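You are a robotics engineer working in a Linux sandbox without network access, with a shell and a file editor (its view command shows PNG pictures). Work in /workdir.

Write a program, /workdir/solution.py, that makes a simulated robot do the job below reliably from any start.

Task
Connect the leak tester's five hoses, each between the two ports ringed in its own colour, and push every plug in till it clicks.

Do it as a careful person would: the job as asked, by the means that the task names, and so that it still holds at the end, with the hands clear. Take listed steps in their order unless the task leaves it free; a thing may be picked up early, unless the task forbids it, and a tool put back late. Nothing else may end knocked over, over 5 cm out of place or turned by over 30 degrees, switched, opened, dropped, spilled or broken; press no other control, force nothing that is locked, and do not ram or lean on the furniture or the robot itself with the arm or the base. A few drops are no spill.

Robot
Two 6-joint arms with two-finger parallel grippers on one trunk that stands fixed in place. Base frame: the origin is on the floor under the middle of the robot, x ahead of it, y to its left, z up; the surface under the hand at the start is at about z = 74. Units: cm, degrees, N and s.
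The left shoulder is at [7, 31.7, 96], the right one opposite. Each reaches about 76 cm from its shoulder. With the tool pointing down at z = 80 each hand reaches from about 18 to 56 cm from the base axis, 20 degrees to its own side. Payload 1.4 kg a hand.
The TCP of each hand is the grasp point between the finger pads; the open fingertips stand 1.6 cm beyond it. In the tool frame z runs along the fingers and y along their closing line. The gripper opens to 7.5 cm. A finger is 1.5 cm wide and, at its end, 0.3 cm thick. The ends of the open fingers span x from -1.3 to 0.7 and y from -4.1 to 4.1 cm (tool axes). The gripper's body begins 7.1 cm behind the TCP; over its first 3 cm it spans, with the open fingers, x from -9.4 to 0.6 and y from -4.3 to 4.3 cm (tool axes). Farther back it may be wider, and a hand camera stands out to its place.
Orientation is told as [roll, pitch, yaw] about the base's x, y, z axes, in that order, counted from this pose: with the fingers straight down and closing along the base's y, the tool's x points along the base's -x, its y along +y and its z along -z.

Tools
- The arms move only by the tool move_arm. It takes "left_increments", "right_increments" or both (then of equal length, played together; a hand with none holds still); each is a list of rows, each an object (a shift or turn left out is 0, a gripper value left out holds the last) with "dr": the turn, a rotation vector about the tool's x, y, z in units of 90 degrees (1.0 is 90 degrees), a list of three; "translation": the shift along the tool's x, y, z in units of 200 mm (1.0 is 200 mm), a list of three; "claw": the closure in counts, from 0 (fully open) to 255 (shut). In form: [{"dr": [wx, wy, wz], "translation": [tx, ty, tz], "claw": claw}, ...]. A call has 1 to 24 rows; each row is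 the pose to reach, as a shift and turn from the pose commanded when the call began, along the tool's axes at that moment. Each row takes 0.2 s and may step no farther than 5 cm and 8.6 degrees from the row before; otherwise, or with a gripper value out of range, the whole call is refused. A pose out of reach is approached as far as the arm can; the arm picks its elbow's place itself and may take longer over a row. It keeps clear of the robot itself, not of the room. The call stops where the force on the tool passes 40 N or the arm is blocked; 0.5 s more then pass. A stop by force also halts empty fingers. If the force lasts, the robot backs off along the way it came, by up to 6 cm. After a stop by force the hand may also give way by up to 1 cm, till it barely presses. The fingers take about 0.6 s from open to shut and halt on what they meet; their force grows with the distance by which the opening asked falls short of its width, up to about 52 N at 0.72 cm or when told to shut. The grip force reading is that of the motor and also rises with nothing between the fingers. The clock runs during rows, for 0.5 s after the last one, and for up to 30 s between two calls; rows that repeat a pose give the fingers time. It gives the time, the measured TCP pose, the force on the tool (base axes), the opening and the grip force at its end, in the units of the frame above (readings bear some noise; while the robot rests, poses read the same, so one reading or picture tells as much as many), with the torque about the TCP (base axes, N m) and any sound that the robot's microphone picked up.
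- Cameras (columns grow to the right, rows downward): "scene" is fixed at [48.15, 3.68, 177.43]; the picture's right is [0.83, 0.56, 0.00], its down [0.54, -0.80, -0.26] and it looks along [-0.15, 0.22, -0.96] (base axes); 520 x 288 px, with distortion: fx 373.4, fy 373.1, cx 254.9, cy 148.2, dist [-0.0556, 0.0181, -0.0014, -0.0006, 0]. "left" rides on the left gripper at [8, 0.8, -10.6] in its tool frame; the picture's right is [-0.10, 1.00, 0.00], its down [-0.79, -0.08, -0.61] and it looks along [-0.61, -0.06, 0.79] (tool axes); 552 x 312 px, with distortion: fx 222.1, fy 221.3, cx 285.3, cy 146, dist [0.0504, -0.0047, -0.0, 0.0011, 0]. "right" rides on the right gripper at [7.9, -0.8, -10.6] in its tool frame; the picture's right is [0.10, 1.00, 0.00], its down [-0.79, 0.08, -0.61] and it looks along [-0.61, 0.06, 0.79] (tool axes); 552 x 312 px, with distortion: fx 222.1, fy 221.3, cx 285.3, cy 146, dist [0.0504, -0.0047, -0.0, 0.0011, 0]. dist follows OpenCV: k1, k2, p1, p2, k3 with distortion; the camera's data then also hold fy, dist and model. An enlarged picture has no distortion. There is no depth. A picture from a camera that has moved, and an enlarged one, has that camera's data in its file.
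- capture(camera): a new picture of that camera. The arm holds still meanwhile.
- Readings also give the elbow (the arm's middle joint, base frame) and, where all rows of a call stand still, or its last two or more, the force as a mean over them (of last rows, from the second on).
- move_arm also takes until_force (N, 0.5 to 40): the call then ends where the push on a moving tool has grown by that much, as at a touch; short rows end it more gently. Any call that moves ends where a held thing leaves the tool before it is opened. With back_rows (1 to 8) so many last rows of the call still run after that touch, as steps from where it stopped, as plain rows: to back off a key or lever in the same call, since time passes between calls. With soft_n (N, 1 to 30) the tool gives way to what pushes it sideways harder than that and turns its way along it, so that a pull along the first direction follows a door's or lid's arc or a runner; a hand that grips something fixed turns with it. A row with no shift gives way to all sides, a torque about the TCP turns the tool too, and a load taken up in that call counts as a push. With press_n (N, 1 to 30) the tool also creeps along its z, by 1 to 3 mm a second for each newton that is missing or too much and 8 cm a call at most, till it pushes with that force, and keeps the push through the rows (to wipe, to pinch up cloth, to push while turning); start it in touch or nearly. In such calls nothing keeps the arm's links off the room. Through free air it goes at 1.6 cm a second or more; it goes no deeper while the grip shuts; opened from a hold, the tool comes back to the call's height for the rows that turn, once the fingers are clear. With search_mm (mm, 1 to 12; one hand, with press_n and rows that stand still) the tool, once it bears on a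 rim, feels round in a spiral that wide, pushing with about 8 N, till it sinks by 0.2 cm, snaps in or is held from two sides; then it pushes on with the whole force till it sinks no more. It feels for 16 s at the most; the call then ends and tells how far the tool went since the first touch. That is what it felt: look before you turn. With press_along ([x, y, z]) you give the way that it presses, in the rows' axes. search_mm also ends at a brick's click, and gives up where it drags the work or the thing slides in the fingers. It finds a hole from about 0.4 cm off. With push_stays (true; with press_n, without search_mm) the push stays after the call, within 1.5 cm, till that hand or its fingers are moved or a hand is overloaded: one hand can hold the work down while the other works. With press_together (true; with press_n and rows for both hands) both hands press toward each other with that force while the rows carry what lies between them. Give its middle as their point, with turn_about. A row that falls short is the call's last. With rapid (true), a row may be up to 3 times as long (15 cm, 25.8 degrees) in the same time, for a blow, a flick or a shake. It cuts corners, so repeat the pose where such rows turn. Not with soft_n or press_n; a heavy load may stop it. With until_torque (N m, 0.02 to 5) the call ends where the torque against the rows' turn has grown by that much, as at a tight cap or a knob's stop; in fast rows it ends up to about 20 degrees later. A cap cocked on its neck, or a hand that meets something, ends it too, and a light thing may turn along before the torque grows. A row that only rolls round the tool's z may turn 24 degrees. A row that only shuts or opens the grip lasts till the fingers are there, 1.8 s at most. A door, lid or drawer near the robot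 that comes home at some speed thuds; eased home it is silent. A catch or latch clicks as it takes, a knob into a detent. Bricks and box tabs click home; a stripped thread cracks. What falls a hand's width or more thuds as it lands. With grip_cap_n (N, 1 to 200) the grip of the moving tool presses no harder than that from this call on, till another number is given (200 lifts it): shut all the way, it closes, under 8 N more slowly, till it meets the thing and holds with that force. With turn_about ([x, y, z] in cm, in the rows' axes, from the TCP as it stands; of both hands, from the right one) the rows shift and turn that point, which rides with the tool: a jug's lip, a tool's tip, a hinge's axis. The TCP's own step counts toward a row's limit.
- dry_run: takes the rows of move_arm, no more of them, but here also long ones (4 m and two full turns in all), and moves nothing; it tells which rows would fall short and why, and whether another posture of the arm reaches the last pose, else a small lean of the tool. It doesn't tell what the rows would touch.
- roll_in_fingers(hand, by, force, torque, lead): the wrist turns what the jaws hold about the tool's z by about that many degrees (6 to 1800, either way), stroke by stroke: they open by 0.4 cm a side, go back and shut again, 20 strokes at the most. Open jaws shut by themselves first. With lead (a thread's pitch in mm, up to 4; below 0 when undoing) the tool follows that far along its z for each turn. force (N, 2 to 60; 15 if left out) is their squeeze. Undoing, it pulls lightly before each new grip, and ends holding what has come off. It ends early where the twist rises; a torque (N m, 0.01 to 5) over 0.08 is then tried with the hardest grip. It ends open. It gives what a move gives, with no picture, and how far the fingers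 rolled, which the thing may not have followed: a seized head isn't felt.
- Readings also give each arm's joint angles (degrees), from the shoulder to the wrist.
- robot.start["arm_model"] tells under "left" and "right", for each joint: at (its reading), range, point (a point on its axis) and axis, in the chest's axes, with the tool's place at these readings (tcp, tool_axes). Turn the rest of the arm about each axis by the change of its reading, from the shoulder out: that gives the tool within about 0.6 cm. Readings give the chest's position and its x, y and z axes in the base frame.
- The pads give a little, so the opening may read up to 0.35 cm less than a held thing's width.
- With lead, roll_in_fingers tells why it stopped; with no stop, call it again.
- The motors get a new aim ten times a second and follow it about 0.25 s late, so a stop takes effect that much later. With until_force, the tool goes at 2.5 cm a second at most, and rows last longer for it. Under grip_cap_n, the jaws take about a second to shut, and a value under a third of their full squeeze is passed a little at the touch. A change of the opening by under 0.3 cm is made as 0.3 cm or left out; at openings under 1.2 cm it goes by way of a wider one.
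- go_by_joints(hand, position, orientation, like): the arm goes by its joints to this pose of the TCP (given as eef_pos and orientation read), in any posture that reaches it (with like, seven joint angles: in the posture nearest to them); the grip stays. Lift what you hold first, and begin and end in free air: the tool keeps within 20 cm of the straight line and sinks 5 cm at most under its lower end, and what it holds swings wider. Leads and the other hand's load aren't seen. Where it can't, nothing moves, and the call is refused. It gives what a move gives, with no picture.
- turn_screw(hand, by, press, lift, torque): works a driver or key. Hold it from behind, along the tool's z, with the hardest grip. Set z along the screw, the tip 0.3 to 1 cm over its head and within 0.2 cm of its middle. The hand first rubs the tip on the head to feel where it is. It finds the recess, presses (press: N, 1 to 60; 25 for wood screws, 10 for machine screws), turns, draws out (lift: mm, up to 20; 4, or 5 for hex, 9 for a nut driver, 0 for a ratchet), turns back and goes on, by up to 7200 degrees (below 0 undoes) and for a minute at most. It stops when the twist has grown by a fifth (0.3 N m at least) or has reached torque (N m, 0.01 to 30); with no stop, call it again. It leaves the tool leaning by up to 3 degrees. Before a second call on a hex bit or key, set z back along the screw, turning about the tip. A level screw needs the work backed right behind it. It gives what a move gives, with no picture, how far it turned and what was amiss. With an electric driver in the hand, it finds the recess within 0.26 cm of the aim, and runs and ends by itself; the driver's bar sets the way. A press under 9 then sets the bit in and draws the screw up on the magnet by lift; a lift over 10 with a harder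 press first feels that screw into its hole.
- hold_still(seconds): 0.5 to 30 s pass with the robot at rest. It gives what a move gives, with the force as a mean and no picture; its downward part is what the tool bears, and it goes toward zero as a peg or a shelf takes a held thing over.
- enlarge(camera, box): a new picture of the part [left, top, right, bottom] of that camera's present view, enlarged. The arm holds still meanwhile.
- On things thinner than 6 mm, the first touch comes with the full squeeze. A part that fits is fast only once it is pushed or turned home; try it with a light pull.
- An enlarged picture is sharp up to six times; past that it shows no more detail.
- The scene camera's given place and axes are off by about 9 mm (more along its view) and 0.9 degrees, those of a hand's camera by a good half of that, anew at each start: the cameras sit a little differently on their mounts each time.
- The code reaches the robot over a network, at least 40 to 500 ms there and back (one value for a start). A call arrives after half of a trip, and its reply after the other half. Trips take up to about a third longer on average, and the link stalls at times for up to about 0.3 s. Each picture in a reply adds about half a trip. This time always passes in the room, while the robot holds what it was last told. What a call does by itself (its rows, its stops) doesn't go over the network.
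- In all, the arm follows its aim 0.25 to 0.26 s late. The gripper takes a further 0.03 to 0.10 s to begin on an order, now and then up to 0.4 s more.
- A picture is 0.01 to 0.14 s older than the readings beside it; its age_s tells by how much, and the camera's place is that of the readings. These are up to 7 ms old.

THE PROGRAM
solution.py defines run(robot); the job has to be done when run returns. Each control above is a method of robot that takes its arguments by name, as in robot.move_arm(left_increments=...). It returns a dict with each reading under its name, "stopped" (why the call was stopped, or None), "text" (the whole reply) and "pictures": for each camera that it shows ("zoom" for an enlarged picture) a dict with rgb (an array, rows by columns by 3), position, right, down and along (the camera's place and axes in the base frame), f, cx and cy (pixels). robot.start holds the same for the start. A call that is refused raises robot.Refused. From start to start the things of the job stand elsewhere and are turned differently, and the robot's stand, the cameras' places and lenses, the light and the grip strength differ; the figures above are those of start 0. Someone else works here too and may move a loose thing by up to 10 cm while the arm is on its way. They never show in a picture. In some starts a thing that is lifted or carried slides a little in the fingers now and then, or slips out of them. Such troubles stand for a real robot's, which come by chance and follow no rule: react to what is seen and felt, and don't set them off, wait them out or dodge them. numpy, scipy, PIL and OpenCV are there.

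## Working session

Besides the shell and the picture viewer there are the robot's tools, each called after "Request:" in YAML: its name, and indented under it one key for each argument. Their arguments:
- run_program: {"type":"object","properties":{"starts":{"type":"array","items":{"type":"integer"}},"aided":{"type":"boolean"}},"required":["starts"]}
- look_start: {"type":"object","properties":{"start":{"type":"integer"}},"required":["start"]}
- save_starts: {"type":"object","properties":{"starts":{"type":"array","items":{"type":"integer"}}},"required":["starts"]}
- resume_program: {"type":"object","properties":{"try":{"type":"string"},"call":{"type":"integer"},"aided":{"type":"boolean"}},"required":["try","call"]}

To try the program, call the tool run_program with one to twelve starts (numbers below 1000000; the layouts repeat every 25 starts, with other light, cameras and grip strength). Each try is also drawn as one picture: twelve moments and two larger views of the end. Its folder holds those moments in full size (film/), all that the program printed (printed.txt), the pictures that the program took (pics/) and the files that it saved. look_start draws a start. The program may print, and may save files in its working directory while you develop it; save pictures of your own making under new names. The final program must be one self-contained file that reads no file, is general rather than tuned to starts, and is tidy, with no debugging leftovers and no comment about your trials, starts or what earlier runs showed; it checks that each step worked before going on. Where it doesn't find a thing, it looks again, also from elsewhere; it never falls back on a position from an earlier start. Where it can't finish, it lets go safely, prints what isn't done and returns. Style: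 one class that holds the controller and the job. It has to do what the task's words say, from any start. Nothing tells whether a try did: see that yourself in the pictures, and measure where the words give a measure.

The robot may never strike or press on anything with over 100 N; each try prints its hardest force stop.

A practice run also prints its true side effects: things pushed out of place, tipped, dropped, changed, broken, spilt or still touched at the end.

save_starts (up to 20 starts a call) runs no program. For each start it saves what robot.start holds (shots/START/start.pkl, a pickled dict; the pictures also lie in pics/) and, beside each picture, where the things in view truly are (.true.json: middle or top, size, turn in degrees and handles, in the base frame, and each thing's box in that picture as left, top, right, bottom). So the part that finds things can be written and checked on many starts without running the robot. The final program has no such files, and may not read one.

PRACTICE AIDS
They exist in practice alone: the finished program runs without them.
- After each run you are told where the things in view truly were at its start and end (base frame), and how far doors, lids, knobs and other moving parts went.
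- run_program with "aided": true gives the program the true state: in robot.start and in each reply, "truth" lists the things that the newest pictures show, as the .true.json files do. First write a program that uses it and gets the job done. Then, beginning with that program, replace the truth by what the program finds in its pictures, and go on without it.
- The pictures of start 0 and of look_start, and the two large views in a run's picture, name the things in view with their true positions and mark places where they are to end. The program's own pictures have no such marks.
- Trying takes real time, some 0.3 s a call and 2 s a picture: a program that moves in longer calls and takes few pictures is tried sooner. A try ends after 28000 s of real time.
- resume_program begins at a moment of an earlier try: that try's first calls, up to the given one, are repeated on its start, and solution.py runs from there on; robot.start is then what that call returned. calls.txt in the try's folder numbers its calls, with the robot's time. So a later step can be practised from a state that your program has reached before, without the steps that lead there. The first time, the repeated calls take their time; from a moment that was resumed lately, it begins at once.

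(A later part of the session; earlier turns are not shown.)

View /workdir/tmp/a160.png

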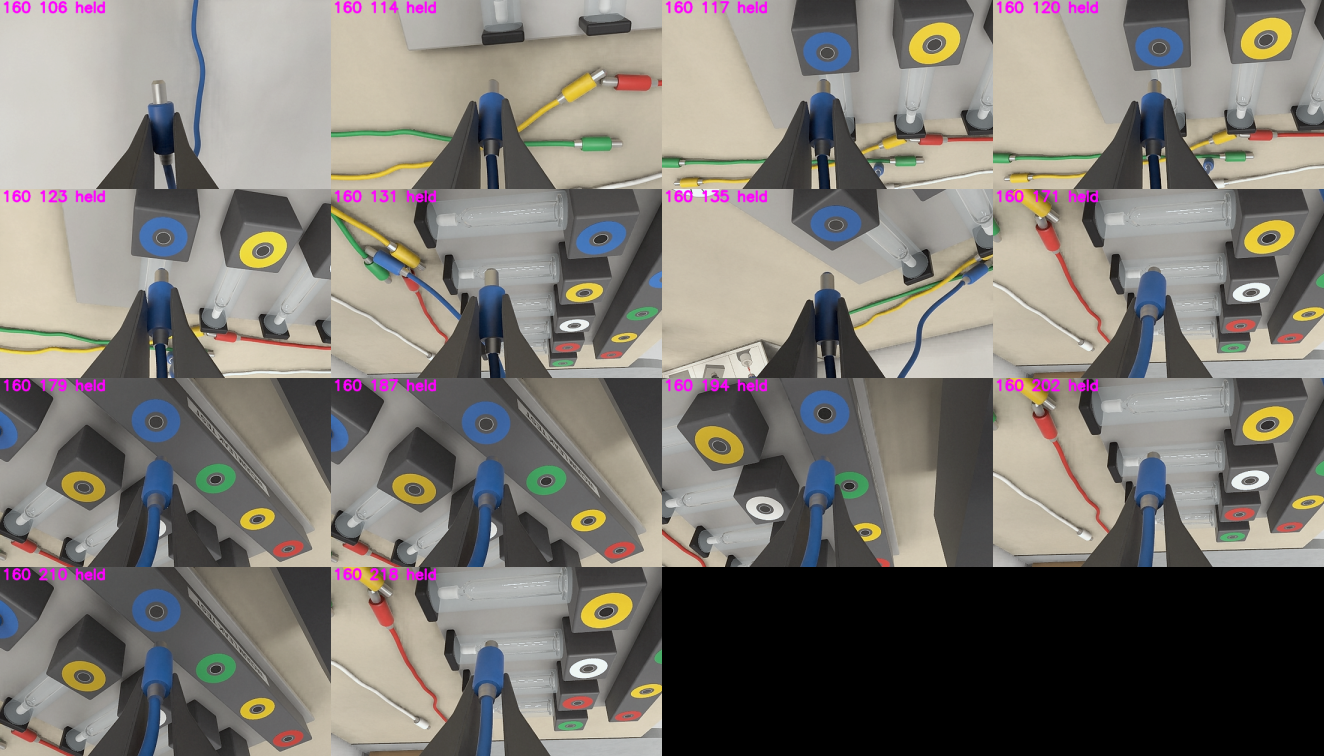

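```bash
cd /workdir; cat dev/job.py
```

```text
    def port_views(self):
        """Views of the ports, one after the other."""
        middle = self.on_tester([3.75, 0, 0])
        for heading, roll in ((180, 0), (150, 15), (210, -15), (110, 0), (250, 0)):
            pose = self.viewpoint(middle, [(heading, t, roll, d) for d in (27, 31, 35, 39) for t in (20, 10, 0, -10)], 2)
            if pose:
                self.travel(*pose)
                view = self.look(middle, 50)
                self.keep('tester', view)  #dbg
                yield view

    def check_tester(self):
        """Follows the tester if it has moved, and notes the colours of its ports; a move that few rings show is checked."""
        for view in self.port_views():
            rings = find_rings(view)
            pairs = self.match_rings(rings, 13)
            if len(pairs) >= min(2, len(PORTS) - len(self.seated) - 1):
                moved = self.follow([(key, on_plane(view, project(view, place), self.port(key)[2])) for key, place in pairs])
                self.name_ports(view, rings)
                if len(self.ports) == len(PORTS) and (len(pairs) > 2 or moved < 1):
                    return
        if len(self.ports) < len(PORTS):
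            raise RuntimeError('the ports are not in sight')

    def name_ports(self, view, rings):
        """Notes the colour of each port that has none yet, from as much of its ring as shows."""
        for key, colour in product(PORTS, COLOURS):
            if key in self.ports.values() or (key[0], colour) in self.ports:
                continue
            pixels = project(view, circle(self.port(key), .75 * RING_RADIUS))
            whole = any(name == colour and norm((place - self.port(key))[:2]) < 2 for name, place in rings)
            if whole or (colour != 'white' and np.mean(sample(likeness(view, colour), pixels) * in_frame(view, pixels) > .5) > .3):
                self.ports[key[0], colour] = key
        for row in (MANIFOLD, BLOCKS):
            colours = [colour for colour in COLOURS if (row, colour) not in self.ports]
            if len(colours) == 1:
                self.ports[row, colours[0]] = next(key for key in PORTS if key[0] == row and key not in self.ports.values())

    def follow(self, seen):
        """Moves the tester's known pose to suit ports that are clearly seen elsewhere; gives how far off they were."""
        origin, yaw = self.tester
        off = max((norm(place - self.port(key)) for key, place in seen), default=0)

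        def misses(x):
            gaps = [(origin + turn(UP, yaw + x[2]) @ PORTS[key] - place)[:2] + x[:2] for key, place in seen]
            return np.r_[np.ravel(gaps) / .1, x[2] / 3]

        if off > .4:
            x = least_squares(misses, np.zeros(3)).x
            say('follow', x, len(seen))  #dbg
            self.tester = origin + np.r_[x[:2], 0], yaw + x[2]
        return off

    def wished_place(self):
        """How far ahead of the robot the manifold should stand: clear of the shelf, yet within easy reach."""
        start = self.home[0] - TESTER_MIDDLE[0]
        return max(EASY_PLACE, start - LONGEST_SLIDE) if start > EASY_PLACE + 3 else min(SHELF_ROOM, start + LONGEST_SLIDE)

    def shortfall(self):
        """The way that the tester should slide (1 is away from the robot), and how far each end should go."""
        wished, ports = self.wished_place(), [self.port((MANIFOLD, k)) for k in range(5)]
        way = -1 if wished > SHELF_ROOM else 1
        needs = [max(way * (wished - x), 0) * (way < 0 or abs(y) < SHELF_BOX[0, 3] + 4) for x, y, _ in ports]
        return way, np.array([max(needs[:2]), max(needs[3:])])

    def make_room(self):
        """Slides the tester by a few cm where the shelf is in the hand's way or the work lies too far out."""
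        stalls = np.zeros(2)
        for stroke in range(7):
            way, needs = self.shortfall()
            if way > 0 and not stroke and needs.max() > 1.25:
                self.free_hoses()
                self.clear_band(self.wished_place() + TESTER_BOXES[0, 1] + 1.6)
                way, needs = self.shortfall()
            ahead, aside, _ = self.on_tester(TESTER_MIDDLE) - self.home
            spare = np.sqrt(max(LONGEST_SLIDE ** 2 - aside ** 2, 0)) - way * ahead
            end = int(np.argmax(needs * (stalls <= (way > 0))))
            say('room', needs, spare, self.tester)  #dbg
            if needs[end] < (.5 if stroke else 1.25) or spare < .4 or stalls[end] > (way > 0):
                return
            before = self.port((BLOCKS, 4 * end))
            self.pull_tester(4 * end, way * min(needs[end] - .2 * needs.min(), 1.5 * spare, 5.5))
            self.check_tester()
            moved = way * (self.port((BLOCKS, 4 * end)) - before)[0]
            stalls = (stalls + np.eye(2)[end]) * (moved < .6)

    def free_hoses(self):
        """Slides an end of the tester back off a hose that runs under its front edge."""
        for _ in range(2):
            self.scan_front()
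            x, y, _ = self.tester_local(self.hose_places(COLOURS)).T
            under = y[(x < TESTER_BOXES[0, 1] + 1.25) & (y > TESTER_BOXES[0, 2] + 1) & (y < TESTER_BOXES[0, 3])]
            say('under', len(under))  #dbg
            if len(under) < 5:
                return
            self.pull_tester(4 * int(under.mean() > 0), -3.5)
            self.check_tester()

    def clear_band(self, edge):
        """Draws the hoses that lie between the tester and an edge in front of it farther out."""
        dragged = []
        for _ in range(7):
            self.scan_front()
            inside = {}
            for colour in COLOURS:
                points = self.hose_places([colour])
                inside[colour] = [place for place, _ in stretches(points[(points[:, 0] < edge) & (np.abs(self.tester_local(points)[:, 1] + 1.8) < 22.3)])]
            colour = max(inside, key=lambda colour: len(inside[colour]) * (dragged.count(colour) < 3))
            say('band', round(edge, 1), {c: len(s) for c, s in inside.items() if s})  #dbg
            if len(inside[colour]) < 6 or dragged.count(colour) > 2:
                return
            focus = np.mean(inside[colour], 0)
            least = edge + 1.5 - focus[0] + 2 * dragged.count(colour)
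            dragged.append(colour)
            self.drag_hose(colour, focus, [level(0) * (least + more) for more in np.arange(0, 4, .5)])

    def gather(self):
        """Draws nearer each hose that lies so far out that a nudge could roll it beyond reach."""
        for _ in range(5):
            view = self.scan_front()
            nearest = [min(((self.radius(place), colour, list(place)) for place, _ in stretches(points)), default=[0]) for colour, points in self.clutter]
            strays = [hose for hose in nearest if hose[0] > EASY_REACH]
            say('strays', [(round(hose[0]), hose[1]) for hose in strays])  #dbg
            if not strays:
                return
            _, colour, place = min(strays)
            self.fetch(colour, min((middle for _, middle, _ in self.plugs_in(view, colour)), key=self.radius, default=np.array(place)))

    def pull_tester(self, k, distance):
        """Takes one end of the tester by its block and draws it up and outwards (or, below 0, inwards), so that it slides."""
        out, distance = level(self.tester[1]) * np.sign(distance), abs(distance)
        R = attitude(self.tester[1] + 180, 28 if self.radius(self.port((BLOCKS, k))) < 30 else 8)
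        p = self.port((BLOCKS, k)) - 1.2 * UP - R @ PAD
        self.set_grip(5.6)
        self.travel(p - 4 * R[:, 2], R, self.table + 14, tolerance=.3)
        self.settle(p, R, .3, 2, step=1.5)
        self.set_grip(0)
        if self.opening > 3.8:
            start, force, moved = self.p, 18, 0.
            while force < (36 if out[0] > 0 else 29) and moved < distance:
                try:
                    self.go(start + out * min(moved + .6, distance), R, step=3, push=(force * unit(out + UP), p + R @ PAD))
                except RuntimeError:
                    break
                before, moved = moved, (self.p - start) @ out - .02 * force
                force += 3 if moved < before + .5 else 0
                say('pull', force, self.p - start)  #dbg
                if self.p[2] > start[2] + 1.5:
                    break
            self.go(start + out * max(moved, 0), R, step=3)
        self.side_view(self.p, 90)  #dbg
        self.set_grip(5.6)
        self.go(self.p - 5 * R[:, 2], R, step=2.5)

    # -------------------------------------------------------- finding a plug

    def overlook(self, target, bare=False):
        """A view of the table around a place, if the arm can get one; notes where it shows the loose hoses.

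        A view of bare table also sets the white balance.
        """
        pose = self.viewpoint(target, [(self.outward(target) + 180, t, 0, d) for t in (-5, -15, -25, -35, -45) for d in (38, 44, 50)])
        if not pose:
            return None
        self.travel(*pose)
        view = self.look(target, 54)
        if bare:
            self.balance(view)
            self.wall = self.wall or self.find_wall(view)
        self.keep('survey', view)  #dbg
        self.clutter += [(colour, self.hose_points(view, colour)) for colour in self.unfinished() if colour not in self.begun()]
        return view

    def scan_front(self):
        """A fresh view of the table in front of the tester."""
        self.clutter = []
        return self.overlook(self.on_tester([29, 0, -4]), True)

    def find_wall(self, view):
        """A place at the foot of the white wall behind the table and the direction into it, if a view shows it."""
        white, walls = likeness(view, 'white'), []
        for heading in (-6, -3, 0, 3, 6):
            places = np.r_[self.home[:2], self.table] + np.outer(np.arange(36, 60, .5), level(heading))
            pixels = project(view, places[:, None] + np.outer(np.arange(-24, 25), level(heading + 90)))
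            seen = in_frame(view, pixels)
            steps = np.convolve((sample(white, pixels) * seen).sum(1) / np.maximum(seen.sum(1), 10), [1, 1, 1, -1, -1, -1], 'valid') / 3
            walls.append((steps.max(), places[np.argmax(steps) + 3], level(heading)))
        step, *wall = max(walls, key=lambda wall: wall[0])
        say('wall', round(float(step), 2), wall[0][0].round(1), round(bearing(wall[1])))  #dbg
        return wall if step > .25 else None

    def hose_points(self, view, colour):
        """Places on the table, beside the tester, where a view shows a hose."""
        pixels = hose_pixels(view, colour, norm(on_plane(view, view.centre, self.table) - view.origin))
        points = on_plane(view, pixels, self.table + .4)
        beside = [self.is_free(on_plane(view, pixels, self.table + height), 1.2 * (colour == 'white')) for height in (.4, 2.5, 5)]
        return points[np.all(beside, 0) & (np.linalg.norm(points - view.origin, axis=1) < 65)]

    def hose_places(self, colours):
        """The places where the loose hoses of some colours were last seen."""
        return np.concatenate([np.zeros((0, 3))] + [points for colour, points in self.clutter if colour in colours])

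    def crowding(self, colour, places, room=2.2):
        """How far the other loose hoses reach into the room around some places."""
        others = np.r_[np.zeros((5, 3)), self.hose_places(set(COLOURS) - {colour})]
        return max(room - np.sort(cdist(others[:, :2], np.reshape(places, (-1, 3))[:, :2]).min(1))[4], 0)

    def kink(self, colour, middle, axis):
        """How far a loose hose turns aside just behind its plug."""
        gaps = cdist(middle - np.outer((3.5, 4.5, 5.5), axis), self.hose_places([colour]))
        return np.clip(gaps.min(1).max() - 1, 0, 2) if gaps.size else 0

    def plugs_in(self, view, colour):
        """Score, sleeve middle and tip direction of the loose plugs that a view shows whole."""
        return [(score, middle, axis)
                for score, middle, axis in spot_plugs(view, colour, self.table, (0, 20, 40) if colour in self.begun() else (0,))
                if self.in_work_area(middle) and in_frame(view, project(view, middle + np.outer((-4, 3), axis))).all()]

    def survey(self, colours):
        """Looks over the table until it shows a plug that can be taken; gives the handiest one seen, or None."""
        found = []
        for k, (x, y) in enumerate(((29, 0), (32, 26), (32, -26), (45, 12), (45, -12), (12, 30), (12, -30))):
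            view = self.overlook(self.on_tester([x, y * self.own_side(), -4])) if k else self.scan_front()
            found += [(self.effort(colour, *plug), colour, *plug[1:]) for colour in colours if view for plug in self.plugs_in(view, colour)]
            if found and min(plug[0] for plug in found) < 15 + 3 * k:
                break
        return min(found, key=lambda plug: plug[0])[1:] if found else None

    def tries_at(self, place):
        return sum(norm(place - other) < 3 for other in self.tried)

    def effort(self, colour, score, middle, axis):
        """How unhandy a spotted plug is: hard to grasp, far off, doubtful, crowded, tried before or better left till later."""
        sense = self.sense(colour)
        grasp = self.plan_grasp(middle, axis, sense)
        cost = grasp.cost if grasp else 14 if self.plan_grasp(middle, axis, sense, True) else 24
        cost += self.radius(middle) / 10 + 30 * max(1.15 - score, 0) + 8 * self.crowding(colour, middle)
        cost += 4 * self.tries_at(middle) + 8 * self.hinders(colour) + 6 * self.kink(colour, middle, axis)
        say('spotted', colour, round(score, 2), self.tester_local(middle), axis, round(cost, 1), 'crowd', round(self.crowding(colour, middle), 1), 'kink', round(self.kink(colour, middle, axis), 1))  #dbg
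        return cost

    def hinders(self, colour):
        """Whether a hose's arch would stand right under the hand as it brings another hose to the manifold."""
        crown = (self.port(self.ports[BLOCKS, colour]) + self.port(self.ports[MANIFOLD, colour])) / 2
        keys = [(other, self.ports[MANIFOLD, other]) for other in self.unfinished() if other != colour]
        return any(norm((self.port(key) - 5 * level(self.heading_at(other, key)) - crown)[:2]) < 2 for other, key in keys)

    def in_work_area(self, place):
        x, y, _ = self.tester_local(place)
        on_tester = tops(TESTER_BOXES, np.array([[x, y]]), -2)[0] > -PORT_HEIGHT
        return -5 < x < 56 and abs(y) < 43 and not on_tester

    def is_free(self, places, margin=0.):
        """Whether places lie outside the tester."""
        local = self.tester_local(np.reshape(places, (-1, 3)))
        return local[:, 2] > tops(TESTER_BOXES, local, margin)

    def side_pose(self, target, axis, side):
        """A pose that shows a plug broadside, from the left, the right or (side 0) between."""
        heading = self.outward(target) + 180
        options = []
        for swung, tilt, roll in product((0, 35, -35, 70, -70, 100, -100), range(-40, 11, 10), (0, 12, -12, 24, -24, 36, -36)):
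            sight = attitude(heading + swung, tilt, roll) @ SIGHT
< truncated lines 265-692 >
...tions[0].cost + 8 and self.can_press(*option.pose, force):
                if option is not options[0]: say('approach', force, option.aside, option.slant, round(option.cost - options[0].cost, 1))  #dbg
                return option.axes
        say('approach none')  #dbg
        return options[0].axes

    def upright(self, axes, place):
        """The pose that has the held plug along the third of some axes, with its tip at a place."""
        R = axes @ turn((0, 1, 0), -lean(self.held[1]))
        return place - R @ self.held[0], R

    def hover(self, colour, key, axes):
        """Holds the plug over its port and measures both; gives the port's place, or None if it is not seen."""
        port = self.port(key)
        height = 11 if key[0] == MANIFOLD and self.tester_local(self.p)[0] > 6 else 5
        if norm((self.p - port)[:2]) > 3:
            via = [self.raised(self.p, self.R, port[2] + height + 3), self.upright(axes, port + UP * height)]
        else:
            via = [(self.p + 2 * UP, self.R)] * int(self.p[2] < port[2] + 5)
        self.settle(*self.upright(axes, port + UP * 4.5), .5, 3, via=via, step=3)
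        seen = fit_ring(self.measure_hold(colour, 6), colour, port)
        self.side_view(port + 6 * UP, 70)  #dbg
        say('ring', None if seen is None else seen - port, 'h', round(wrap(bearing(axes[:, 0]) - self.tester[1])))  #dbg
        return seen

    def set_down(self, axes, aim, height):
        """Lowers the tip from a height over a place until it touches; gives where it is then."""
        tip = self.held[0]
        self.settle(*self.upright(axes, aim + height * UP), .1, 4, point=tip, step=1)
        say('aimed', self.p + self.R @ tip - aim)  #dbg
        for depth in (.3, .8, 1.3):
            self.go(*self.upright(axes, aim - depth * UP), step=.6)
            touch = self.p + self.R @ tip
            if touch[2] > aim[2] - depth + .12:
                break
        return touch

    def press_home(self, axes, touch, port, gauged):
        """Pushes ever harder while the tip seems to go in, until it clicks; gives the depth it had under a medium push.

        Once the hold is gauged by touch, a tip that stays level with the port is known to be beside the hole.
        """
        place, depths = touch, []
        for force in (7, 14, 21, 26, 31):
            try:
                self.go(*self.upright(axes, np.r_[touch[:2], place[2]]), step=.8, push=(-force * UP, touch))
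            except RuntimeError:
                if 'snap' not in self.heard:
                    raise
            place = self.p + self.R @ self.held[0]
            depths.append(port[2] - place[2] - FLAT_GIVE)
            say('push', force, place - port, 'snap' in self.heard, self.reply[self.side + '_ft_force'])  #dbg
            beside = (depths[-1] > 2 or force == 14 and gauged and depths[1] < .25
                      or force == 21 and depths[2] - depths[0] < (.25 if depths[2] > .5 else .5))
            if 'snap' in self.heard or beside or norm((place - touch)[:2]) > .9:
                break
        if not self.reply['stopped']:
            self.go(*self.upright(axes, np.r_[touch[:2], place[2] + .15]), step=1.5)
        return depths[:2][-1]

    def feel_in(self, axes, port):
        """Tries place after place on a port, the likeliest first; tells whether the plug went in and clicked.

        The tip's distance from the camera is known least well; the height at which a miss rests puts that right.
        """
        spots = np.array([(x, y, 0) for x, y in product(np.arange(-.5, .51, .05), repeat=2)])

        def near(place, radius):
            return np.exp(-.5 * ((spots - place)[:, :2] ** 2).sum(1) / radius ** 2)

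        chance, drift = near(.05 * axes[:, 0], .18), np.zeros(3)
        self.heard.discard('snap')
        for tries in range(7):
            aim = port + max(spots, key=lambda spot: chance @ near(spot, .12))
            touch = self.set_down(axes, aim - drift, .4 if tries else .55)
            say('touch', tries, touch - port, aim - port)  #dbg
            drift = (drift + .4 * (touch - aim)) * [1, 1, 0]
            depth = self.press_home(axes, touch, port, tries > 0)
            if 'snap' in self.heard:
                return True
            if depth > 1.6:
                raise RuntimeError(f'the {self.colour} plug lies askew in the fingers')
            if not tries or abs(depth) > .4:
                sight = self.R @ (self.held[0] - self.lens.origin)
                error = np.clip(depth, -.8, 1.4) * np.r_[sight[:2] / min(sight[2], -norm(sight[:2])), 1]
                self.held, touch = (self.held[0] + error @ self.R, self.held[1]), touch + error
                self.off_pad = np.clip(beside_pad(*self.held), -.8, .8)
                say('gauged', round(depth, 2), round(self.off_pad, 2))  #dbg
                if abs(depth) > .7 or tries:
                    self.trust = min(self.trust, .1)
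                    return False
            chance *= 1 - .9 * near(touch - port, .13)
        return False

    def seat(self, colour, key):
        """Stands the held plug up, pushes it into its port and lets go."""
        self.pivots = unseen = unsure = 0
        for swung in (0, 0, 15, -15, 0, 15, -15):
            self.stand_up(colour, key)
            axes = self.approach(colour, key, swung)
            port = self.hover(colour, key, axes)
            if 'pop' in self.heard:
                raise RuntimeError('a plug has been pulled out')
            unseen += port is None
            unsure += not self.trust
            if unsure > 4:
                raise RuntimeError(f'the {colour} plug does not show in the fingers')
            if not self.trust and swung:
                self.assume(-20, off_pad=self.off_pad)
            if not (self.trust and self.is_upright(key)):
                continue
            if unseen > 2:
                raise RuntimeError(f'the {colour} ring is not where it was')
            if self.feel_in(axes, self.port(key) if port is None else port):
                self.seated.add(key)
                self.expected, self.tried = None, []
                self.set_grip(GRASP_OPENING)
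                self.held = None
                self.lift_clear(self.table + 23)
                self.side_view(self.port(key) + 6 * UP, 90)  #dbg
                return
        raise RuntimeError(f'the {colour} plug did not click')

    def lift_clear(self, height):
        """Lifts the hand from among the arches; if one hangs on it, the hand backs down and rises elsewhere."""
        ahead, R = unit(self.R[:, 0] * [1, 1, 0]), self.R
        pad = self.p + R @ PAD
        low = np.r_[pad[:2], max(self.tester[0][2] + 6, pad[2] - 2)]
        via = []
        for shift, swung in ((0, 0), (7, 0), (0, 60), (0, -60), (-6, 0)):
            place, axes = low + shift * ahead, turn(UP, swung) @ R
            place[0] = max(place[0], min(low[0], SHELF_ROOM))
            pose = place - axes @ PAD, axes
            try:
                if via and self.reachable(*pose):
                    self.go(*pose, via, step=2)
                elif via:
                    continue
                self.go(*self.raised(*pose, height), **dict(until_force=6) if len(self.seated) > 2 else {})
                return
            except RuntimeError:
                say('hooked', self.reply[self.side + '_ft_force'])  #dbg
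                via = [pose]
        self.go(*self.raised(self.p, self.R, height), step=2)

    def take_out(self, colour):
        """Draws out a hose's one seated plug for a fresh start; every other time it also lays the hose on the table."""
        key = next(self.ports[row, colour] for row in (BLOCKS, MANIFOLD) if self.ports[row, colour] in self.seated)
        say('anew', colour, key)  #dbg
        self.seated.discard(key)
        self.assume(10, GRIP_PLACE)
        p, R = self.upright(self.approach(colour, key), self.port(key) - SLEEVE_FRONT * UP)
        self.seated.add(key)
        self.held = None
        behind = p - 4 * unit(R[:, 0] * [1, 1, 0])
        self.claw = claw_for(3.4)
        self.travel(behind + .6 * UP, R, tolerance=.4)
        self.settle(p, R, .25, 3, step=1.2)
        self.close_on(colour, -UP, GRIP_PLACE)
        self.heard.discard('pop')
        start = self.p
        for force in (8, 14, 20, 26, 32):
            self.go(start + .5 * UP, R, step=.8, push=(force * UP, p))
            say('unplug', force, self.p - start, self.heard)  #dbg
            if 'pop' in self.heard or self.p[2] > start[2] + 2:
                break
        else:
            self.go(start, R, step=1.5)
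            raise RuntimeError(f'the {colour} plug does not come out')
        self.heard.discard('pop')
        self.seated.discard(key)
        self.lift_clear(self.table + 26)
        self.restarts += 1
        if self.restarts % 2 == 0:
            self.lay_out()

    # ---------------------------------------------------------------- the job

    def take_next(self):
        """Finds the plug to take next and takes it; a hose that is begun comes first."""
        expected, self.expected = self.expected, None
        plug = expected and self.measure_plug(*expected)
        if plug:
            return self.take(expected[0], *plug)
        self.check_tester()
        colours = self.begun() or self.unfinished()
        plug = self.survey(colours)
        if plug:
            return self.take(*self.look_closely(*plug))
        if self.setbacks % 3 == 0 and not self.begun():
            self.shed()
        hoses = [(self.radius(place) + 4 * self.tries_at(place), colour, list(place)) for colour in colours for place, _ in stretches(self.hose_places([colour]))]
        if not hoses:
            self.setbacks += 2
            raise RuntimeError(f'no loose plug in sight: {", ".join(colours)}')
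        self.fetch(min(hoses)[1], np.array(min(hoses)[2]))

    def connect_next(self):
        """Takes the next plug and seats it; a begun hose that keeps failing is taken out again."""
        if 'pop' in self.heard:
            self.shed()
            self.check_seats()
        begun = self.begun()
        if begun and (self.setbacks > 4 or self.open_ports(begun[0])[0][0] == BLOCKS):
            self.setbacks, self.expected = 0, None
            self.check_tester()
            self.take_out(begun[0])
        else:
            self.take_next()
        if not self.held:
            return
        colour = self.colour
        if colour in self.begun():
            self.go(*self.raised(self.p, self.R, self.table + 9), step=2)
        else:
            self.hang_out(self.lane(colour))
        self.seat(colour, self.open_ports(colour)[0])
        self.setbacks = 0
        if colour in self.begun():
            self.expected = colour, self.on_tester([30, self.lane(colour), -2.7]), unit(level(self.tester[1]) - .8 * UP)
        else:
            self.arranged = False

    def check_seats(self):
        """Looks at the ports from several sides, and strikes out those that show an empty hole."""
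        least = .65 if 'pop' in self.heard else .72
        self.heard.discard('pop')
        for view in self.port_views():
            sures = {colour: likeness(view, colour) for colour in COLOURS}
            holes = {key: shows_hole(view, sures, colour, self.port(key)) for (_, colour), key in self.ports.items() if key in self.seated}
            say('seats', [(k, round(float(h), 2)) for k, h in holes.items() if h > .5])  #dbg
            self.seated = {key for key in holes if holes[key] < least}

    def put_down(self):
        """Lays what the hand holds on the table in front of the tester, and lifts the hand clear."""
        if self.opening < SLEEVE_GRIP[0]:
            self.held = None
        if self.tester_local(self.p)[0] < 11:
            if not self.held:
                self.open_fingers()
            self.lift_clear(self.table + 18)
        if self.held and self.colour not in self.begun():
            self.lay_out()
            return
        if self.held:
            tip, axis = self.held
            for x, less in product((33, 31, 29), (0, 10, 20)):
                place = self.on_tester([x, self.lane(self.colour), 1.2 - PORT_HEIGHT])
                R = attitude(self.tester[1] + 180, max(min(-60 - lean(axis), 0) - less, -30))
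                if self.reachable(place - R @ tip, R):
                    break
            self.travel(place - R @ tip, R, self.table + 11, step=3, tolerance=1)
            self.expected = self.colour, place - SLEEVE_MIDDLE * R @ axis, unit(level(self.tester[1]) - .7 * UP)
        self.release()

    def prepare(self):
        self.find_tester()
        self.calibrate()
        self.check_tester()
        self.home = self.on_tester(TESTER_MIDDLE)

    def arrange(self):
        """Brings the tester and the hoses to where the hand can work, unless that keeps failing."""
        if self.setbacks < 5:
            if self.setbacks:
                self.check_tester()
            if not self.seated:
                self.make_room()
            self.gather()
        self.arranged, self.setbacks = True, 0

    def step(self):
        """Does the next thing that is to do; tells whether the job is done."""
        if self.home is None:
            self.prepare()
        self.reset_command()
        if len(self.seated) == len(PORTS):
            self.mark()  #dbg
            self.check_seats()
            return len(self.seated) == len(PORTS)
        if not self.arranged:
            self.arrange()
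        self.mark()  #dbg
        self.connect_next()
        return False

    def attempt(self, action):
        """The result of an action, or None after a mishap."""
        try:
            return action()
        except (RuntimeError, self.robot.Refused) as trouble:
            print(f'Setback: {trouble}')
            say('TROUBLE', trouble)  #dbg
            self.reset_command()
            self.setbacks += 1
            return None

    def work(self):
        """Seats plug after plug; after a mishap it lets go and looks afresh."""
        done, mishaps = False, 0
        while not done and self.reply['clock'] < TIME_LIMIT and mishaps < MOST_MISHAPS:
            done = self.attempt(self.step)
            if done is None:
                mishaps += 1
                self.let_go()
        if self.side:
            self.attempt(lambda: self.travel(*self.rest_pose(), height=self.table + 28))
        missing = [f'the {colour} plug at the {("manifold", "block")[row]}' for row, colour in product((BLOCKS, MANIFOLD), COLOURS)
                   if self.ports.get((row, colour)) not in self.seated]
        print('Not done: ' + ', '.join(missing) if missing else 'All ten plugs have clicked home.')
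        say('END', len(self.seated), self.reply['clock'])  #dbg

    def let_go(self):
        for _ in range(3):
            if self.home is not None:
                self.attempt(self.put_down)
            if not self.held:
                return
        self.attempt(self.release)
```

```bash
cd /workdir; sed -n 262,700p dev/job.py
```

```text
        options = []
        for swung, tilt, roll in product((0, 35, -35, 70, -70, 100, -100), range(-40, 11, 10), (0, 12, -12, 24, -24, 36, -36)):
            sight = attitude(heading + swung, tilt, roll) @ SIGHT
            aside = sight @ level(heading + 90)
            faults = (.38 - side * aside if side else abs(aside) - .15, abs(sight @ axis) - .55, sight[2] + .6)
            cost = abs(swung) / 12 + abs(roll) / 12 + abs(tilt - 10) / 10 + 60 * np.maximum(faults, 0).sum()
            options += [(cost + distance * .7, (heading + swung, tilt, roll, distance)) for distance in (22, 26, 31, 37)]
        return self.viewpoint(target, [wish for _, wish in sorted(options)], 4)

    def measure_plug(self, colour, guess, axis):
        """Sleeve middle and tip direction of a plug near a guess, from views from its two sides.

        Far out the views differ too little to show a slight tilt, so there a loose plug is taken to lie flat.
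        """
        views = []
        for side in (1, -1, 0):
            pose = self.side_pose(guess, axis, side)
            if not pose:
                continue
            if views and not self.begun():
                self.settle(*pose, 2.5, 2)
            else:
                self.travel(*pose)
            views.append(self.look(guess, 28))
            self.keep('close', views[-1], colour=colour, guess=guess)  #dbg
            plug = match_plug(views, colour, guess, self.table, self.is_free)
            if plug:
                middle, axis = plug
                say('measured', colour, self.tester_local(plug[0]), plug[1])  #dbg
                if self.radius(middle) > 56 and middle[2] < self.table + 1.5 and colour not in self.begun():
                    return np.r_[middle[:2], self.table + SLEEVE_RADIUS], level(bearing(axis))
                return plug
        return None

    def look_closely(self, colour, guess, axis):
        """Colour, sleeve middle and tip direction of a plug that was spotted from afar."""
        plug = self.measure_plug(colour, guess, axis)
        if not plug:
            self.tried += [guess] * 3
            raise RuntimeError(f'the {colour} plug was lost from sight')
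        return colour, *plug

    # --------------------------------------------------------- taking a plug

    def sense(self, colour):
        """A first plug is taken with its hose away from the camera, a second with its hose towards it."""
        return -1 if colour in self.begun() else 1

    def can_grasp(self, p, R, opening, margin):
        """Whether the hand can come down to a pose at the table, clear of other things and short of the arm's full stretch."""
        points, farther = p + hand_points(opening) @ R.T, p + 1.3 * level(self.outward(p))
        return (self.reachable(p, R, margin) and self.reachable(farther, R, 0) and self.reachable(farther - 4 * R[:, 2], R, 0)
                and (self.clearance(points, .5) > np.minimum(points[:, 2] - self.table, .4) - .01).all())

    def plan_grasp(self, middle, axis, sense, rough=False):
        """The best way to take a plug by its sleeve, with its tip towards the camera (sense 1) or away from it.

        A rough grasp serves only to move it. Where the hose rises towards the camera, the hand is set askew,
        to the side that it will turn to later.
        """
        options, side = [], self.hose_side(self.begun()[0]) if self.begun() else np.sign(self.lens.origin[1])
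        for tilt, roll in product(range(-35, 26, 5), range(-35, 36, 5) if rough else range(-25, 26, 5)):
            R = turn(axis, roll) @ attitude(bearing(sense * axis), tilt)
            angle = lean(axis @ R)
            skew = -20 * side * (-47 < angle < 0)
            if rough:
                cost = abs(roll) / 5 + abs(tilt) / 10
            elif -68 < angle < 81:
                cost = abs(roll) / 4 + (max(angle - 65, 0) / 4 if sense > 0 else 1 + abs(angle + 52) / 8 + abs(skew) / 10)
            else:
                continue
            options += [SimpleNamespace(cost=cost + 5 * less, R=turn(UP, skew) @ R, sense=sense, opening=GRASP_OPENING - less + abs(skew) / 40)
                        for less in ((0, .5) if rough else (0,))]
        for grasp in sorted(options, key=lambda option: option.cost):
            p = middle - axis * (GRIP_PLACE - SLEEVE_MIDDLE - .35 * (axis[2] < -.3)) - grasp.R @ PAD
            grasp.lift = max(self.table - (p + hand_points(2 * SLEEVE_RADIUS) @ grasp.R.T)[:, 2].min(), 0)
            grasp.p = p + UP * grasp.lift
            if grasp.lift < (.6 if rough else .27) and self.can_grasp(grasp.p, grasp.R, grasp.opening, 5):
                return grasp
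        return None

    def plan_pinch(self, place, way):
        """The least slanted pose whose fingertips close on a hose on the table, and its cost; or None."""
        slants = [(abs(roll) / 5 + abs(tilt) / 10, sense, tilt, roll) for sense, tilt, roll in product((1, -1), range(-30, 31, 15), range(-50, 51, 5))]
        for cost, sense, tilt, roll in sorted(slants):
            R = turn(way, roll) @ attitude(bearing(sense * way), tilt)
            p = place + .8 * R[2, 1] * R[:, 1] - R @ FINGERTIPS
            p[2] += self.table - (p + hand_points(2 * HOSE_RADIUS) @ R.T)[:, 2].min()
            if self.can_grasp(p, R, PINCH_OPENING, 1):
                return cost, p, R
        return None

    def roll_hose(self, place):
        """Lays the flat of a finger on a hose and rolls it nearer; tells whether there is room for that."""
        out = level(self.outward(place))
        for beyond, side in product((5, 4, 3, 2), (1, -1)):
            R = turn(cross(out, UP), 60) @ attitude(bearing(out) + 90 * side * self.own_side())
            points = hand_points(PINCH_OPENING) @ R.T
            p = np.r_[place[:2], self.table] + beyond * out - points[np.argmin(points[:, 2])]
            end = p - (beyond + 2) * out
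            if (self.reachable(p + out, R) and self.clearance(p + points).min() > -.1
                    and self.tester_local(end + R @ PAD)[0] > CAP_FACE + 13 + 4 * bool(self.seated)):
                say('roll', self.tester_local(place), round(self.radius(place), 1), beyond)  #dbg
                self.claw = claw_for(PINCH_OPENING)
                self.travel(p + 3 * UP, R, tolerance=.8)
                self.go(p + .3 * UP, R, step=1, push=(-1.5 * UP, p))
                self.go(end, R, step=.8, push=(-1.5 * UP, p))
                self.go(self.p + 8 * UP, R, step=2)
                return True
        return False

    def drag_hose(self, colour, focus, shifts):
        """Pinches a loose hose near a place and draws it over the table by the first of some shifts that has room.

        A hose that lies too far out for a sure pinch is rolled instead.
        """
        options = [(norm(place - focus) / 3 + 8 * self.crowding(colour, place) + 2 * self.tries_at(place)
                    + max(self.radius(place) - PINCH_REACH, 0) / 2, place, way) for place, way in stretches(self.hose_places([colour]))]
        options = sorted(options, key=lambda option: option[0])[:40:3]
        for _, place, _ in options:
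            if self.radius(place) + 2 * self.tries_at(place) < PINCH_REACH:
                break
            if self.roll_hose(place):
                return
        trials = [(effort, place, way, self.plan_pinch(place, way)) for effort, place, way in options]
        trials = [(effort + pinch[0], place, way, *pinch[1:]) for effort, place, way, pinch in trials if pinch]
        if not trials:
            self.tried += [focus] * 2
            raise RuntimeError(f'the {colour} hose is out of reach')
        _, place, way, p, R = min(trials, key=lambda trial: trial[0])
        self.tried.append(place)
        shift = shifts[np.argmin([k / 10 + self.crowding(colour, [focus + shift, place + shift], 3.2) for k, shift in enumerate(shifts)])]
        self.claw = claw_for(PINCH_OPENING)
        self.travel(p + 3.5 * UP, R, tolerance=.6)
        view = self.look(place, 14)
        self.keep('pinch', view, colour=colour, middle=place, axis=way)  #dbg
        along, aside, _ = ((self.hose_points(view, colour) - place) @ plug_axes(way).T).T
        aside = aside[(np.abs(along) < 1.5) & (np.abs(aside) < 1.6)]
        if len(aside) < 20:
            raise RuntimeError(f'the {colour} hose has moved')
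        p = p + plug_axes(way)[1] * np.median(aside)
        self.settle(p + 2 * UP, R, .25, 3, step=2)
        self.touch_table(p + UP * (abs(R[2, 1]) - .35), R)
        say('pinch', colour, self.tester_local(place), round(degrees(acos(-R[2, 2]))), 'aside', np.median(aside).round(2), self.p - p, 'shift', shift)  #dbg
        self.side_view(place, 30)  #dbg
        self.set_grip(0, 8)
        say('pinched', self.opening)  #dbg
        if self.opening < HOSE_RADIUS:
            raise RuntimeError(f'the {colour} hose was missed')
        goal, R = self.raised(p + shift, R, self.table + 2)
        self.go(goal, R, step=2)
        say('dragged', goal - self.p)  #dbg
        self.go(self.p, R)
        self.side_view(place, 60)  #dbg
        self.release()

    def fetch(self, colour, middle):
        """Draws a hose whose plug cannot be grasped where it lies towards the front of the tester."""
        self.clutter = [(other, points) for other, points in self.clutter if other != colour]
        if colour in self.begun() or not self.overlook(middle):
            self.tried += [middle] * 2
            self.setbacks += 2
            raise RuntimeError(f'the {colour} plug is out of reach')
        y = self.tester_local(middle)[1]
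        gap = self.on_tester([29, np.clip(y, -15, 15), 0]) * [1, 1, 0] - middle * [1, 1, 0]
        self.drag_hose(colour, middle, [unit(gap) * np.clip(norm(gap), 5, 10) * share for share in (1, .85, 1.15, .7, 1.3, .55)])

    def pick(self, colour, middle, axis, grasp):
        """Takes a plug, after one more look at it from just above."""
        p, R = grasp.p, grasp.R
        self.tried.append(middle)
        if self.begun():
            self.expected = colour, middle, axis
        self.claw = claw_for(grasp.opening)
        self.travel(p - 4 * R[:, 2], R, tolerance=.8)
        view = self.look(middle, 14)
        self.keep('hover', view, colour=colour, middle=middle, axis=axis)  #dbg
        shifts = np.array([(x, y, 0) for x in np.arange(-1.2, 1.3, .15) for y in np.arange(-1.2, 1.3, .15)])
        scores = score_plugs(view, likeness(view, colour), middle + shifts, np.tile(axis, (len(shifts), 1)))
        shift = shifts[np.argmax(scores)]
        say('hover', scores.max().round(2), shift, 'cost', grasp.cost, 'lift', grasp.lift)  #dbg
        if scores.max() < .6 or np.abs(shift).max() > 1.1:
            raise RuntimeError(f'the {colour} plug has moved')
        if axis[2] > -.3:
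            shift = (refine_plug([view], colour, middle + shift, axis, self.table)[0] - middle) * [1, 1, 0]
        else:
            shift = R[:, 1] * (shift @ R[:, 1])
        p = p + shift
        self.settle(p - 1.5 * R[:, 2], R, .25, 3, step=2)
        if grasp.lift > 0:
            self.touch_table(p + .35 * R[:, 2], R)
        else:
            self.settle(p, R, .25, 3, step=1)
        say('grasp at', (self.p - p) @ R, 'dz', (self.p - p)[2], 'shift', shift)  #dbg
        if (self.p - p) @ R[:, 2] < -.65:
            raise RuntimeError(f'something keeps the hand off the {colour} plug')
        if axis[2] < -.3: self.side_view(middle, 30)  #dbg
        self.close_on(colour, axis, (middle + shift + axis * SLEEVE_MIDDLE - self.p - self.R @ PAD) @ axis)

    def touch_table(self, p, R):
        """Goes to a pose with the fingertips on the table; far out, where the arm is soft, it also leans on them."""
        self.go(p, R, step=1)
        if self.radius(p) > 48:
            self.go(p, R, step=1, push=(-1.5 * UP, p))

    def close_on(self, colour, axis, length):
        """Shuts the fingers on a sleeve; on a plug that its hose would shove away, briskly."""
        self.set_grip(0, 200 if axis[2] < -.3 else 10)
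        self.side_view(self.p, 30)  #dbg
        if not SLEEVE_GRIP[0] < self.opening < SLEEVE_GRIP[1]:
            raise RuntimeError(f'the {colour} plug was missed')
        self.colour = colour
        self.assume(lean(axis @ self.R), length, .2)
        self.set_grip(0)
        self.check_hold()
        say('picked', self.opening, self.held[0], round(lean(self.held[1])))  #dbg

    def better_place(self, colour, middle, axis):
        """A free place near a plug, in front of the tester, and a good grasp for it there."""
        options = []
        for x, y, heading in product((26, 28, 31), range(-30, 31, 3), (-110, -90, -70, 70, 90, 110)):
            place, way = self.on_tester([x, y, SLEEVE_RADIUS - PORT_HEIGHT]), level(self.tester[1] + heading)
            effort = norm(place - middle) / 4 + abs(swing(UP, axis, way)) / 15 + max(-(place - middle) @ way, 0) / 3
            effort += 6 * self.crowding(colour, place + np.outer((-2, 0, 2), way))
            options.append((effort + max(self.radius(place) - 50, 0), place, way))
        trials = [(effort, place, way, self.plan_grasp(place, way, 1))
                  for effort, place, way in sorted(options, key=lambda option: option[0])[:24]]
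        trials = [trial for trial in trials if trial[3]]
        if not trials:
            raise RuntimeError(f'there is no better place for the {colour} plug')
        return min(trials, key=lambda trial: trial[0] + trial[3].cost)[1:]

    def regrip(self, colour, place, way, grasp):
        """Brings the held plug to a place on the table and there presses it home into a light grip, or else lets it lie."""
        via = [(self.p - 2 * self.R[:, 2] + UP, self.R), self.raised(grasp.p, grasp.R, self.table + 4)]
        self.settle(grasp.p + 1.6 * UP, grasp.R, .4, 2, via=via, step=2.5)
        self.check_hold()
        self.set_grip(0, 2)
        self.go(grasp.p, grasp.R, step=1, push=(-6 * UP, place))
        say('regrip', self.p - grasp.p, self.tester_local(place), way)  #dbg
        sunk = self.p[2] < grasp.p[2] - .15
        self.go(self.p, grasp.R)
        if sunk:
            self.close_on(colour, way, GRIP_PLACE)
        else:
            self.release()
            self.expected = colour, place, way

    def check_hold(self):
        if self.opening < SLEEVE_GRIP[0]:
            raise RuntimeError('the plug has left the fingers')

    def open_fingers(self):
        self.set_grip(GRASP_OPENING if self.opening < 3.5 else 5.6)

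    def release(self, rise=6.):
        self.open_fingers()
        self.held = None
        self.go(*self.raised(self.p, self.R, (self.p + self.R @ PAD)[2] + rise), step=2.5)

    def take(self, colour, middle, axis):
        """Gets a plug into a firm grip, the right way round, or else moves it to where that will be easier."""
        sense = self.sense(colour)
        good = self.plan_grasp(middle, axis, sense)
        grasp = good or self.plan_grasp(middle, axis, sense, True) or sense > 0 and self.plan_grasp(middle, axis, -1, True)
        if not grasp or (sense > 0 and self.tries_at(middle) + (self.crowding(colour, middle) > .75) > 1):
            return self.fetch(colour, middle)
        self.pick(colour, middle, axis, grasp)
        if grasp.sense != sense:
            self.expected = self.lay_out()
        elif not good or self.opening < DEEP_GRIP:
            if sense < 0:
                raise RuntimeError(f'the {colour} plug has to be taken anew')
            self.regrip(colour, *self.better_place(colour, middle, axis))

    def lay_out(self):
        """Lets a loose hose hang, trails it along the front of the tester and lets go; gives its plug's colour and pose."""
        way = self.tester[1] + 95 * self.own_side()
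        R = attitude(way + 180 * (lean(self.held[1]) < 0), 0)
        places = [self.on_tester([x, y * self.own_side(), 2.5 - PORT_HEIGHT]) - R @ PAD for x in (29, 32, 26) for y in (14, 20, 8, 26, 2)]
        place = min(places, key=lambda place: self.crowding(self.colour, place + np.outer((-3, 0, 2), level(way))) + 50 * (not self.reachable(place, R)))
        behind = place - 16 * level(way)
        turned = min((attitude(self.outward(behind) + 180 + swung, 0) for swung in range(-105, 106, 15)), key=lambda axes: norm(to_vector(axes.T @ R)))
        via = [self.raised(self.p, self.R, self.table + 8), self.raised(self.p, self.R, self.table + 24),
               self.raised(behind, turned, self.table + 24)]
        self.settle(place, R, 1, 2, via=via, step=3)
        self.side_view(self.p, 120)  #dbg
        say('laid out', self.tester_local(self.p))  #dbg
        self.release()
        return self.colour, place + R @ PAD - 1.8 * UP, level(way)

    def shed(self):
        """Tips the hand low over the table, camera down, so that a hose that has caught on the camera slides off."""
        out = self.outward(self.on_tester([35, 0, 0]))
        p = np.r_[self.arm.points[0][:2], self.table + 21] + 60 * level(out)
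        self.travel(p, attitude(out + 180, -55), self.table + 25)
        self.go(p, attitude(out + 180, -100))
        self.side_view(self.p - UP * 8, 90)  #dbg
        self.go(*self.raised(p, attitude(out + 180, -55), self.table + 26))

    # ------------------------------------------------------ standing a plug up

    def hang_out(self, lane):
        """Lifts a loose hose until it hangs, and carries it out so that its tail will come down beyond the other hoses."""
        place = min((self.on_tester([x, lane, 0]) for x in range(30, 44)), key=lambda place: abs(self.radius(place) - HANG_REACH))
        above = self.raised(place, attitude(self.tester[1] + 180, -42), self.table + 27.5)
        self.go(*above, via=[self.raised(self.p, self.R, self.table + 8), self.raised(self.p, self.R, self.table + 27)])
        self.side_view(self.p - UP * 12, 90)  #dbg

    def measure_hold(self, colour, leeway):
        """Finds how the plug sits in the fingers, unless it was seen far better before; gives the view.

        The things behind the plug can mislead, so a lean that is new by more than a leeway has to show clearly, or twice.
        """
        self.check_hold()
        view = self.look(self.p + self.R @ (self.held[0] - .5 * self.held[1]), 18)
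        tool = self.placed(view.shot, np.zeros(3), np.eye(3))
        self.keep('held', view, colour=colour, held=self.held, tool=(tool.origin, tool.axes))  #dbg
        merit, tip, axis = fit_held(tool, colour, lean(self.held[1]), self.off_pad)
        self.trust = max(self.trust - .15, 0)
        surprise = min(abs(lean(axis) - other) for other in self.leans) > leeway
        self.leans.append(lean(axis))
        if merit > max(self.trust, 1.45 if surprise else 1.05 if colour == 'white' else 1.3):
            self.held, self.trust = (tip, axis), merit
        return view

    def assume(self, angle, length=None, off_pad=0.):
        """Takes the plug to sit at a lean, until it is seen."""
        if length is None:
            length = np.clip((self.held[0] - PAD) @ self.held[1], 2, 3.6)
        axis = turn((0, 1, 0), angle) @ UP
        self.held = PAD + length * axis - [off_pad, 0, 0], axis
        self.trust, self.off_pad, self.leans = 0, off_pad, [angle]

    def pivot(self, face, heading, sense, end):
        """Turns the plug in a light grip: its tip rests on a face while the hand swings up to an end slant, then tilts.

        The face is a cap on the camera's side (sense 1), where the fingertips end the stroke,
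        or a chamber's flank on the other side (sense -1).
        """
        tip, axis = self.held
        angle, length, way = lean(axis), np.clip((tip - PAD) @ axis, 2, 3.8), level(heading) * sense
        force, tilts = (2.5, range(8, -20, -3)) if sense > 0 else (1.4, (-25, -21, -17))
        if sense > 0:
            face = face + UP * max(-.75 - length * cos(radians(end)), -3.15)

        def pose(slant, tilt, shift=0):
            R = attitude(heading, tilt)
            pad = face - way * NIPPLE_RADIUS + length * (UP * cos(radians(slant)) - way * sin(radians(slant)))
            return pad + shift - R @ PAD, R

        last = next((tilt for tilt in tilts if self.reachable(*pose(end, tilt, -way), 2)), tilts[-1])
        first = sense * min(sense * np.clip(sense * 38 - angle, -28, 25), sense * last)
        start = sense * (angle + first)
        above = pose(start, first, 6 * UP - way)
        via = [self.raised(self.p, self.R, face[2] + 8), self.raised(*above, self.table + 11), above]
        self.settle(*pose(start, first, -.9 * way), .4, 2, via=via, step=3)
        self.side_view(face)  #dbg
        self.set_grip(0, 2)
        for tilt, via in ((first, [pose((start + end) / 2, first)]), (last, [])):
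            for _ in range(4):
                self.go(*pose(end, tilt), via=via, step=.8, push=(way * force, face))
                short = (pose(end, tilt)[0] - self.p) @ way
                say('pivot', sense, round(start), round(tilt), round(force, 1), 'short', round(short, 2), 'dz', round(self.p[2] - pose(end, tilt)[0][2], 2))  #dbg
                if short < .4:
                    break
                via, force = [], force + .7
            self.side_view(face)  #dbg
        self.set_grip(0)
        missed = sense < 0 and short < -.7
        if sense > 0:
            self.assume(end - last, off_pad=.3)
        elif not missed:
            self.assume(-last - 14, off_pad=-.15)
        self.go(*self.raised(*pose(end, last, -way), face[2] + 10), via=[pose(end, last, .5 * UP - way)], step=3)
        self.check_hold()
        if missed:
            raise RuntimeError(f'the tip of the {self.colour} plug passed over the chamber')

    def is_upright(self, key):
        least, most = UPRIGHT_LEANS[key[0]]
        return least < lean(self.held[1]) < most

    def stand_up(self, colour, key):
        """Turns the held plug until it points nearly along the fingers."""
        yaw, lane, side = self.tester[1], PORTS[key][1], self.hose_side(colour)
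        if not self.trust and lean(self.held[1]) > 45:
            self.measure_hold(colour, 13)
        for _ in range(3):
            if self.is_upright(key) or (self.begun() and lean(self.held[1]) > 15):
                break
            if self.tester_local(self.p)[0] < 11:
                self.lift_clear(self.table + 18)
            if lean(self.held[1]) > 15:
                self.pivot(self.on_tester([CAP_FACE, lane, 0]), yaw + 180, 1, 21)
                self.measure_hold(colour, 13)
            else:
                flank = self.on_tester([15, lane + side * CHAMBER_RADIUS, CHAMBER_AXIS - .3])
                self.pivot(flank, yaw + side * 90, -1, max(-8 - 7 * self.pivots, -25))
                self.pivots += 1
                self.measure_hold(colour, 90)
        if not self.is_upright(key):
            raise RuntimeError(f'the {colour} plug does not stand up in the fingers')

    # -------------------------------------------------------- seating a plug

    def heading_at(self, colour, key):
        """The hand's heading at a port that suits the way in which the held hose leaves it."""
        return self.tester[1] + (180 if key[0] == BLOCKS else 125 * self.hose_side(colour))

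    def approach(self, colour, key, swung=0):
        """Axes for a plug over its port that keep the hand off the robot and the arches, and leave the held hose its way.

        Close to the robot's shelf the hand may have to slant away from it a little.
        """
        arches = [np.linspace(PORTS[self.ports[BLOCKS, other]], PORTS[self.ports[MANIFOLD, other]], 9) + 11 * UP
                  for other in COLOURS if key[0] == BLOCKS and not self.open_ports(other)]
        home = self.port(key) - SLEEVE_FRONT * UP
        cramped = home[0] < SHELF_ROOM + 3 + 9 * (key[0] == BLOCKS)
        options = []
        for aside, slant in product(range(-55, 56, 5), (0, 3, 6) if cramped else (0,)):
            axes = turn((0, 1, 0), slant) @ attitude(self.heading_at(colour, key) + aside)
            p, R = self.upright(axes, home)
            room = self.clearance(p + hand_points(GRASP_OPENING) @ R.T).min()
            x, y, _ = ((self.on_tester(np.reshape(arches, (-1, 3))) - p) @ R).T
            cost = (abs(aside - swung) / 20 + slant / 2.5 + np.minimum(1.6 - x, 5.3 - np.abs(y)).max(initial=0)
                    + 10 * max(-room, 0) + 50 * (not (self.reachable(p, R) and self.reachable(p + 6 * UP, R))))
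            options.append(SimpleNamespace(cost=cost, axes=axes, pose=(p, R), aside=aside, slant=slant))
        options.sort(key=lambda option: option.cost)
        for force, option in product((30, 16), options[:40]):
            if not cramped or option.cost < options[0].cost + 8 and self.can_press(*option.pose, force):
                if option is not options[0]: say('approach', force, option.aside, option.slant, round(option.cost - options[0].cost, 1))  #dbg
                return option.axes
        say('approach none')  #dbg
        return options[0].axes

    def upright(self, axes, place):
        """The pose that has the held plug along the third of some axes, with its tip at a place."""
        R = axes @ turn((0, 1, 0), -lean(self.held[1]))
```

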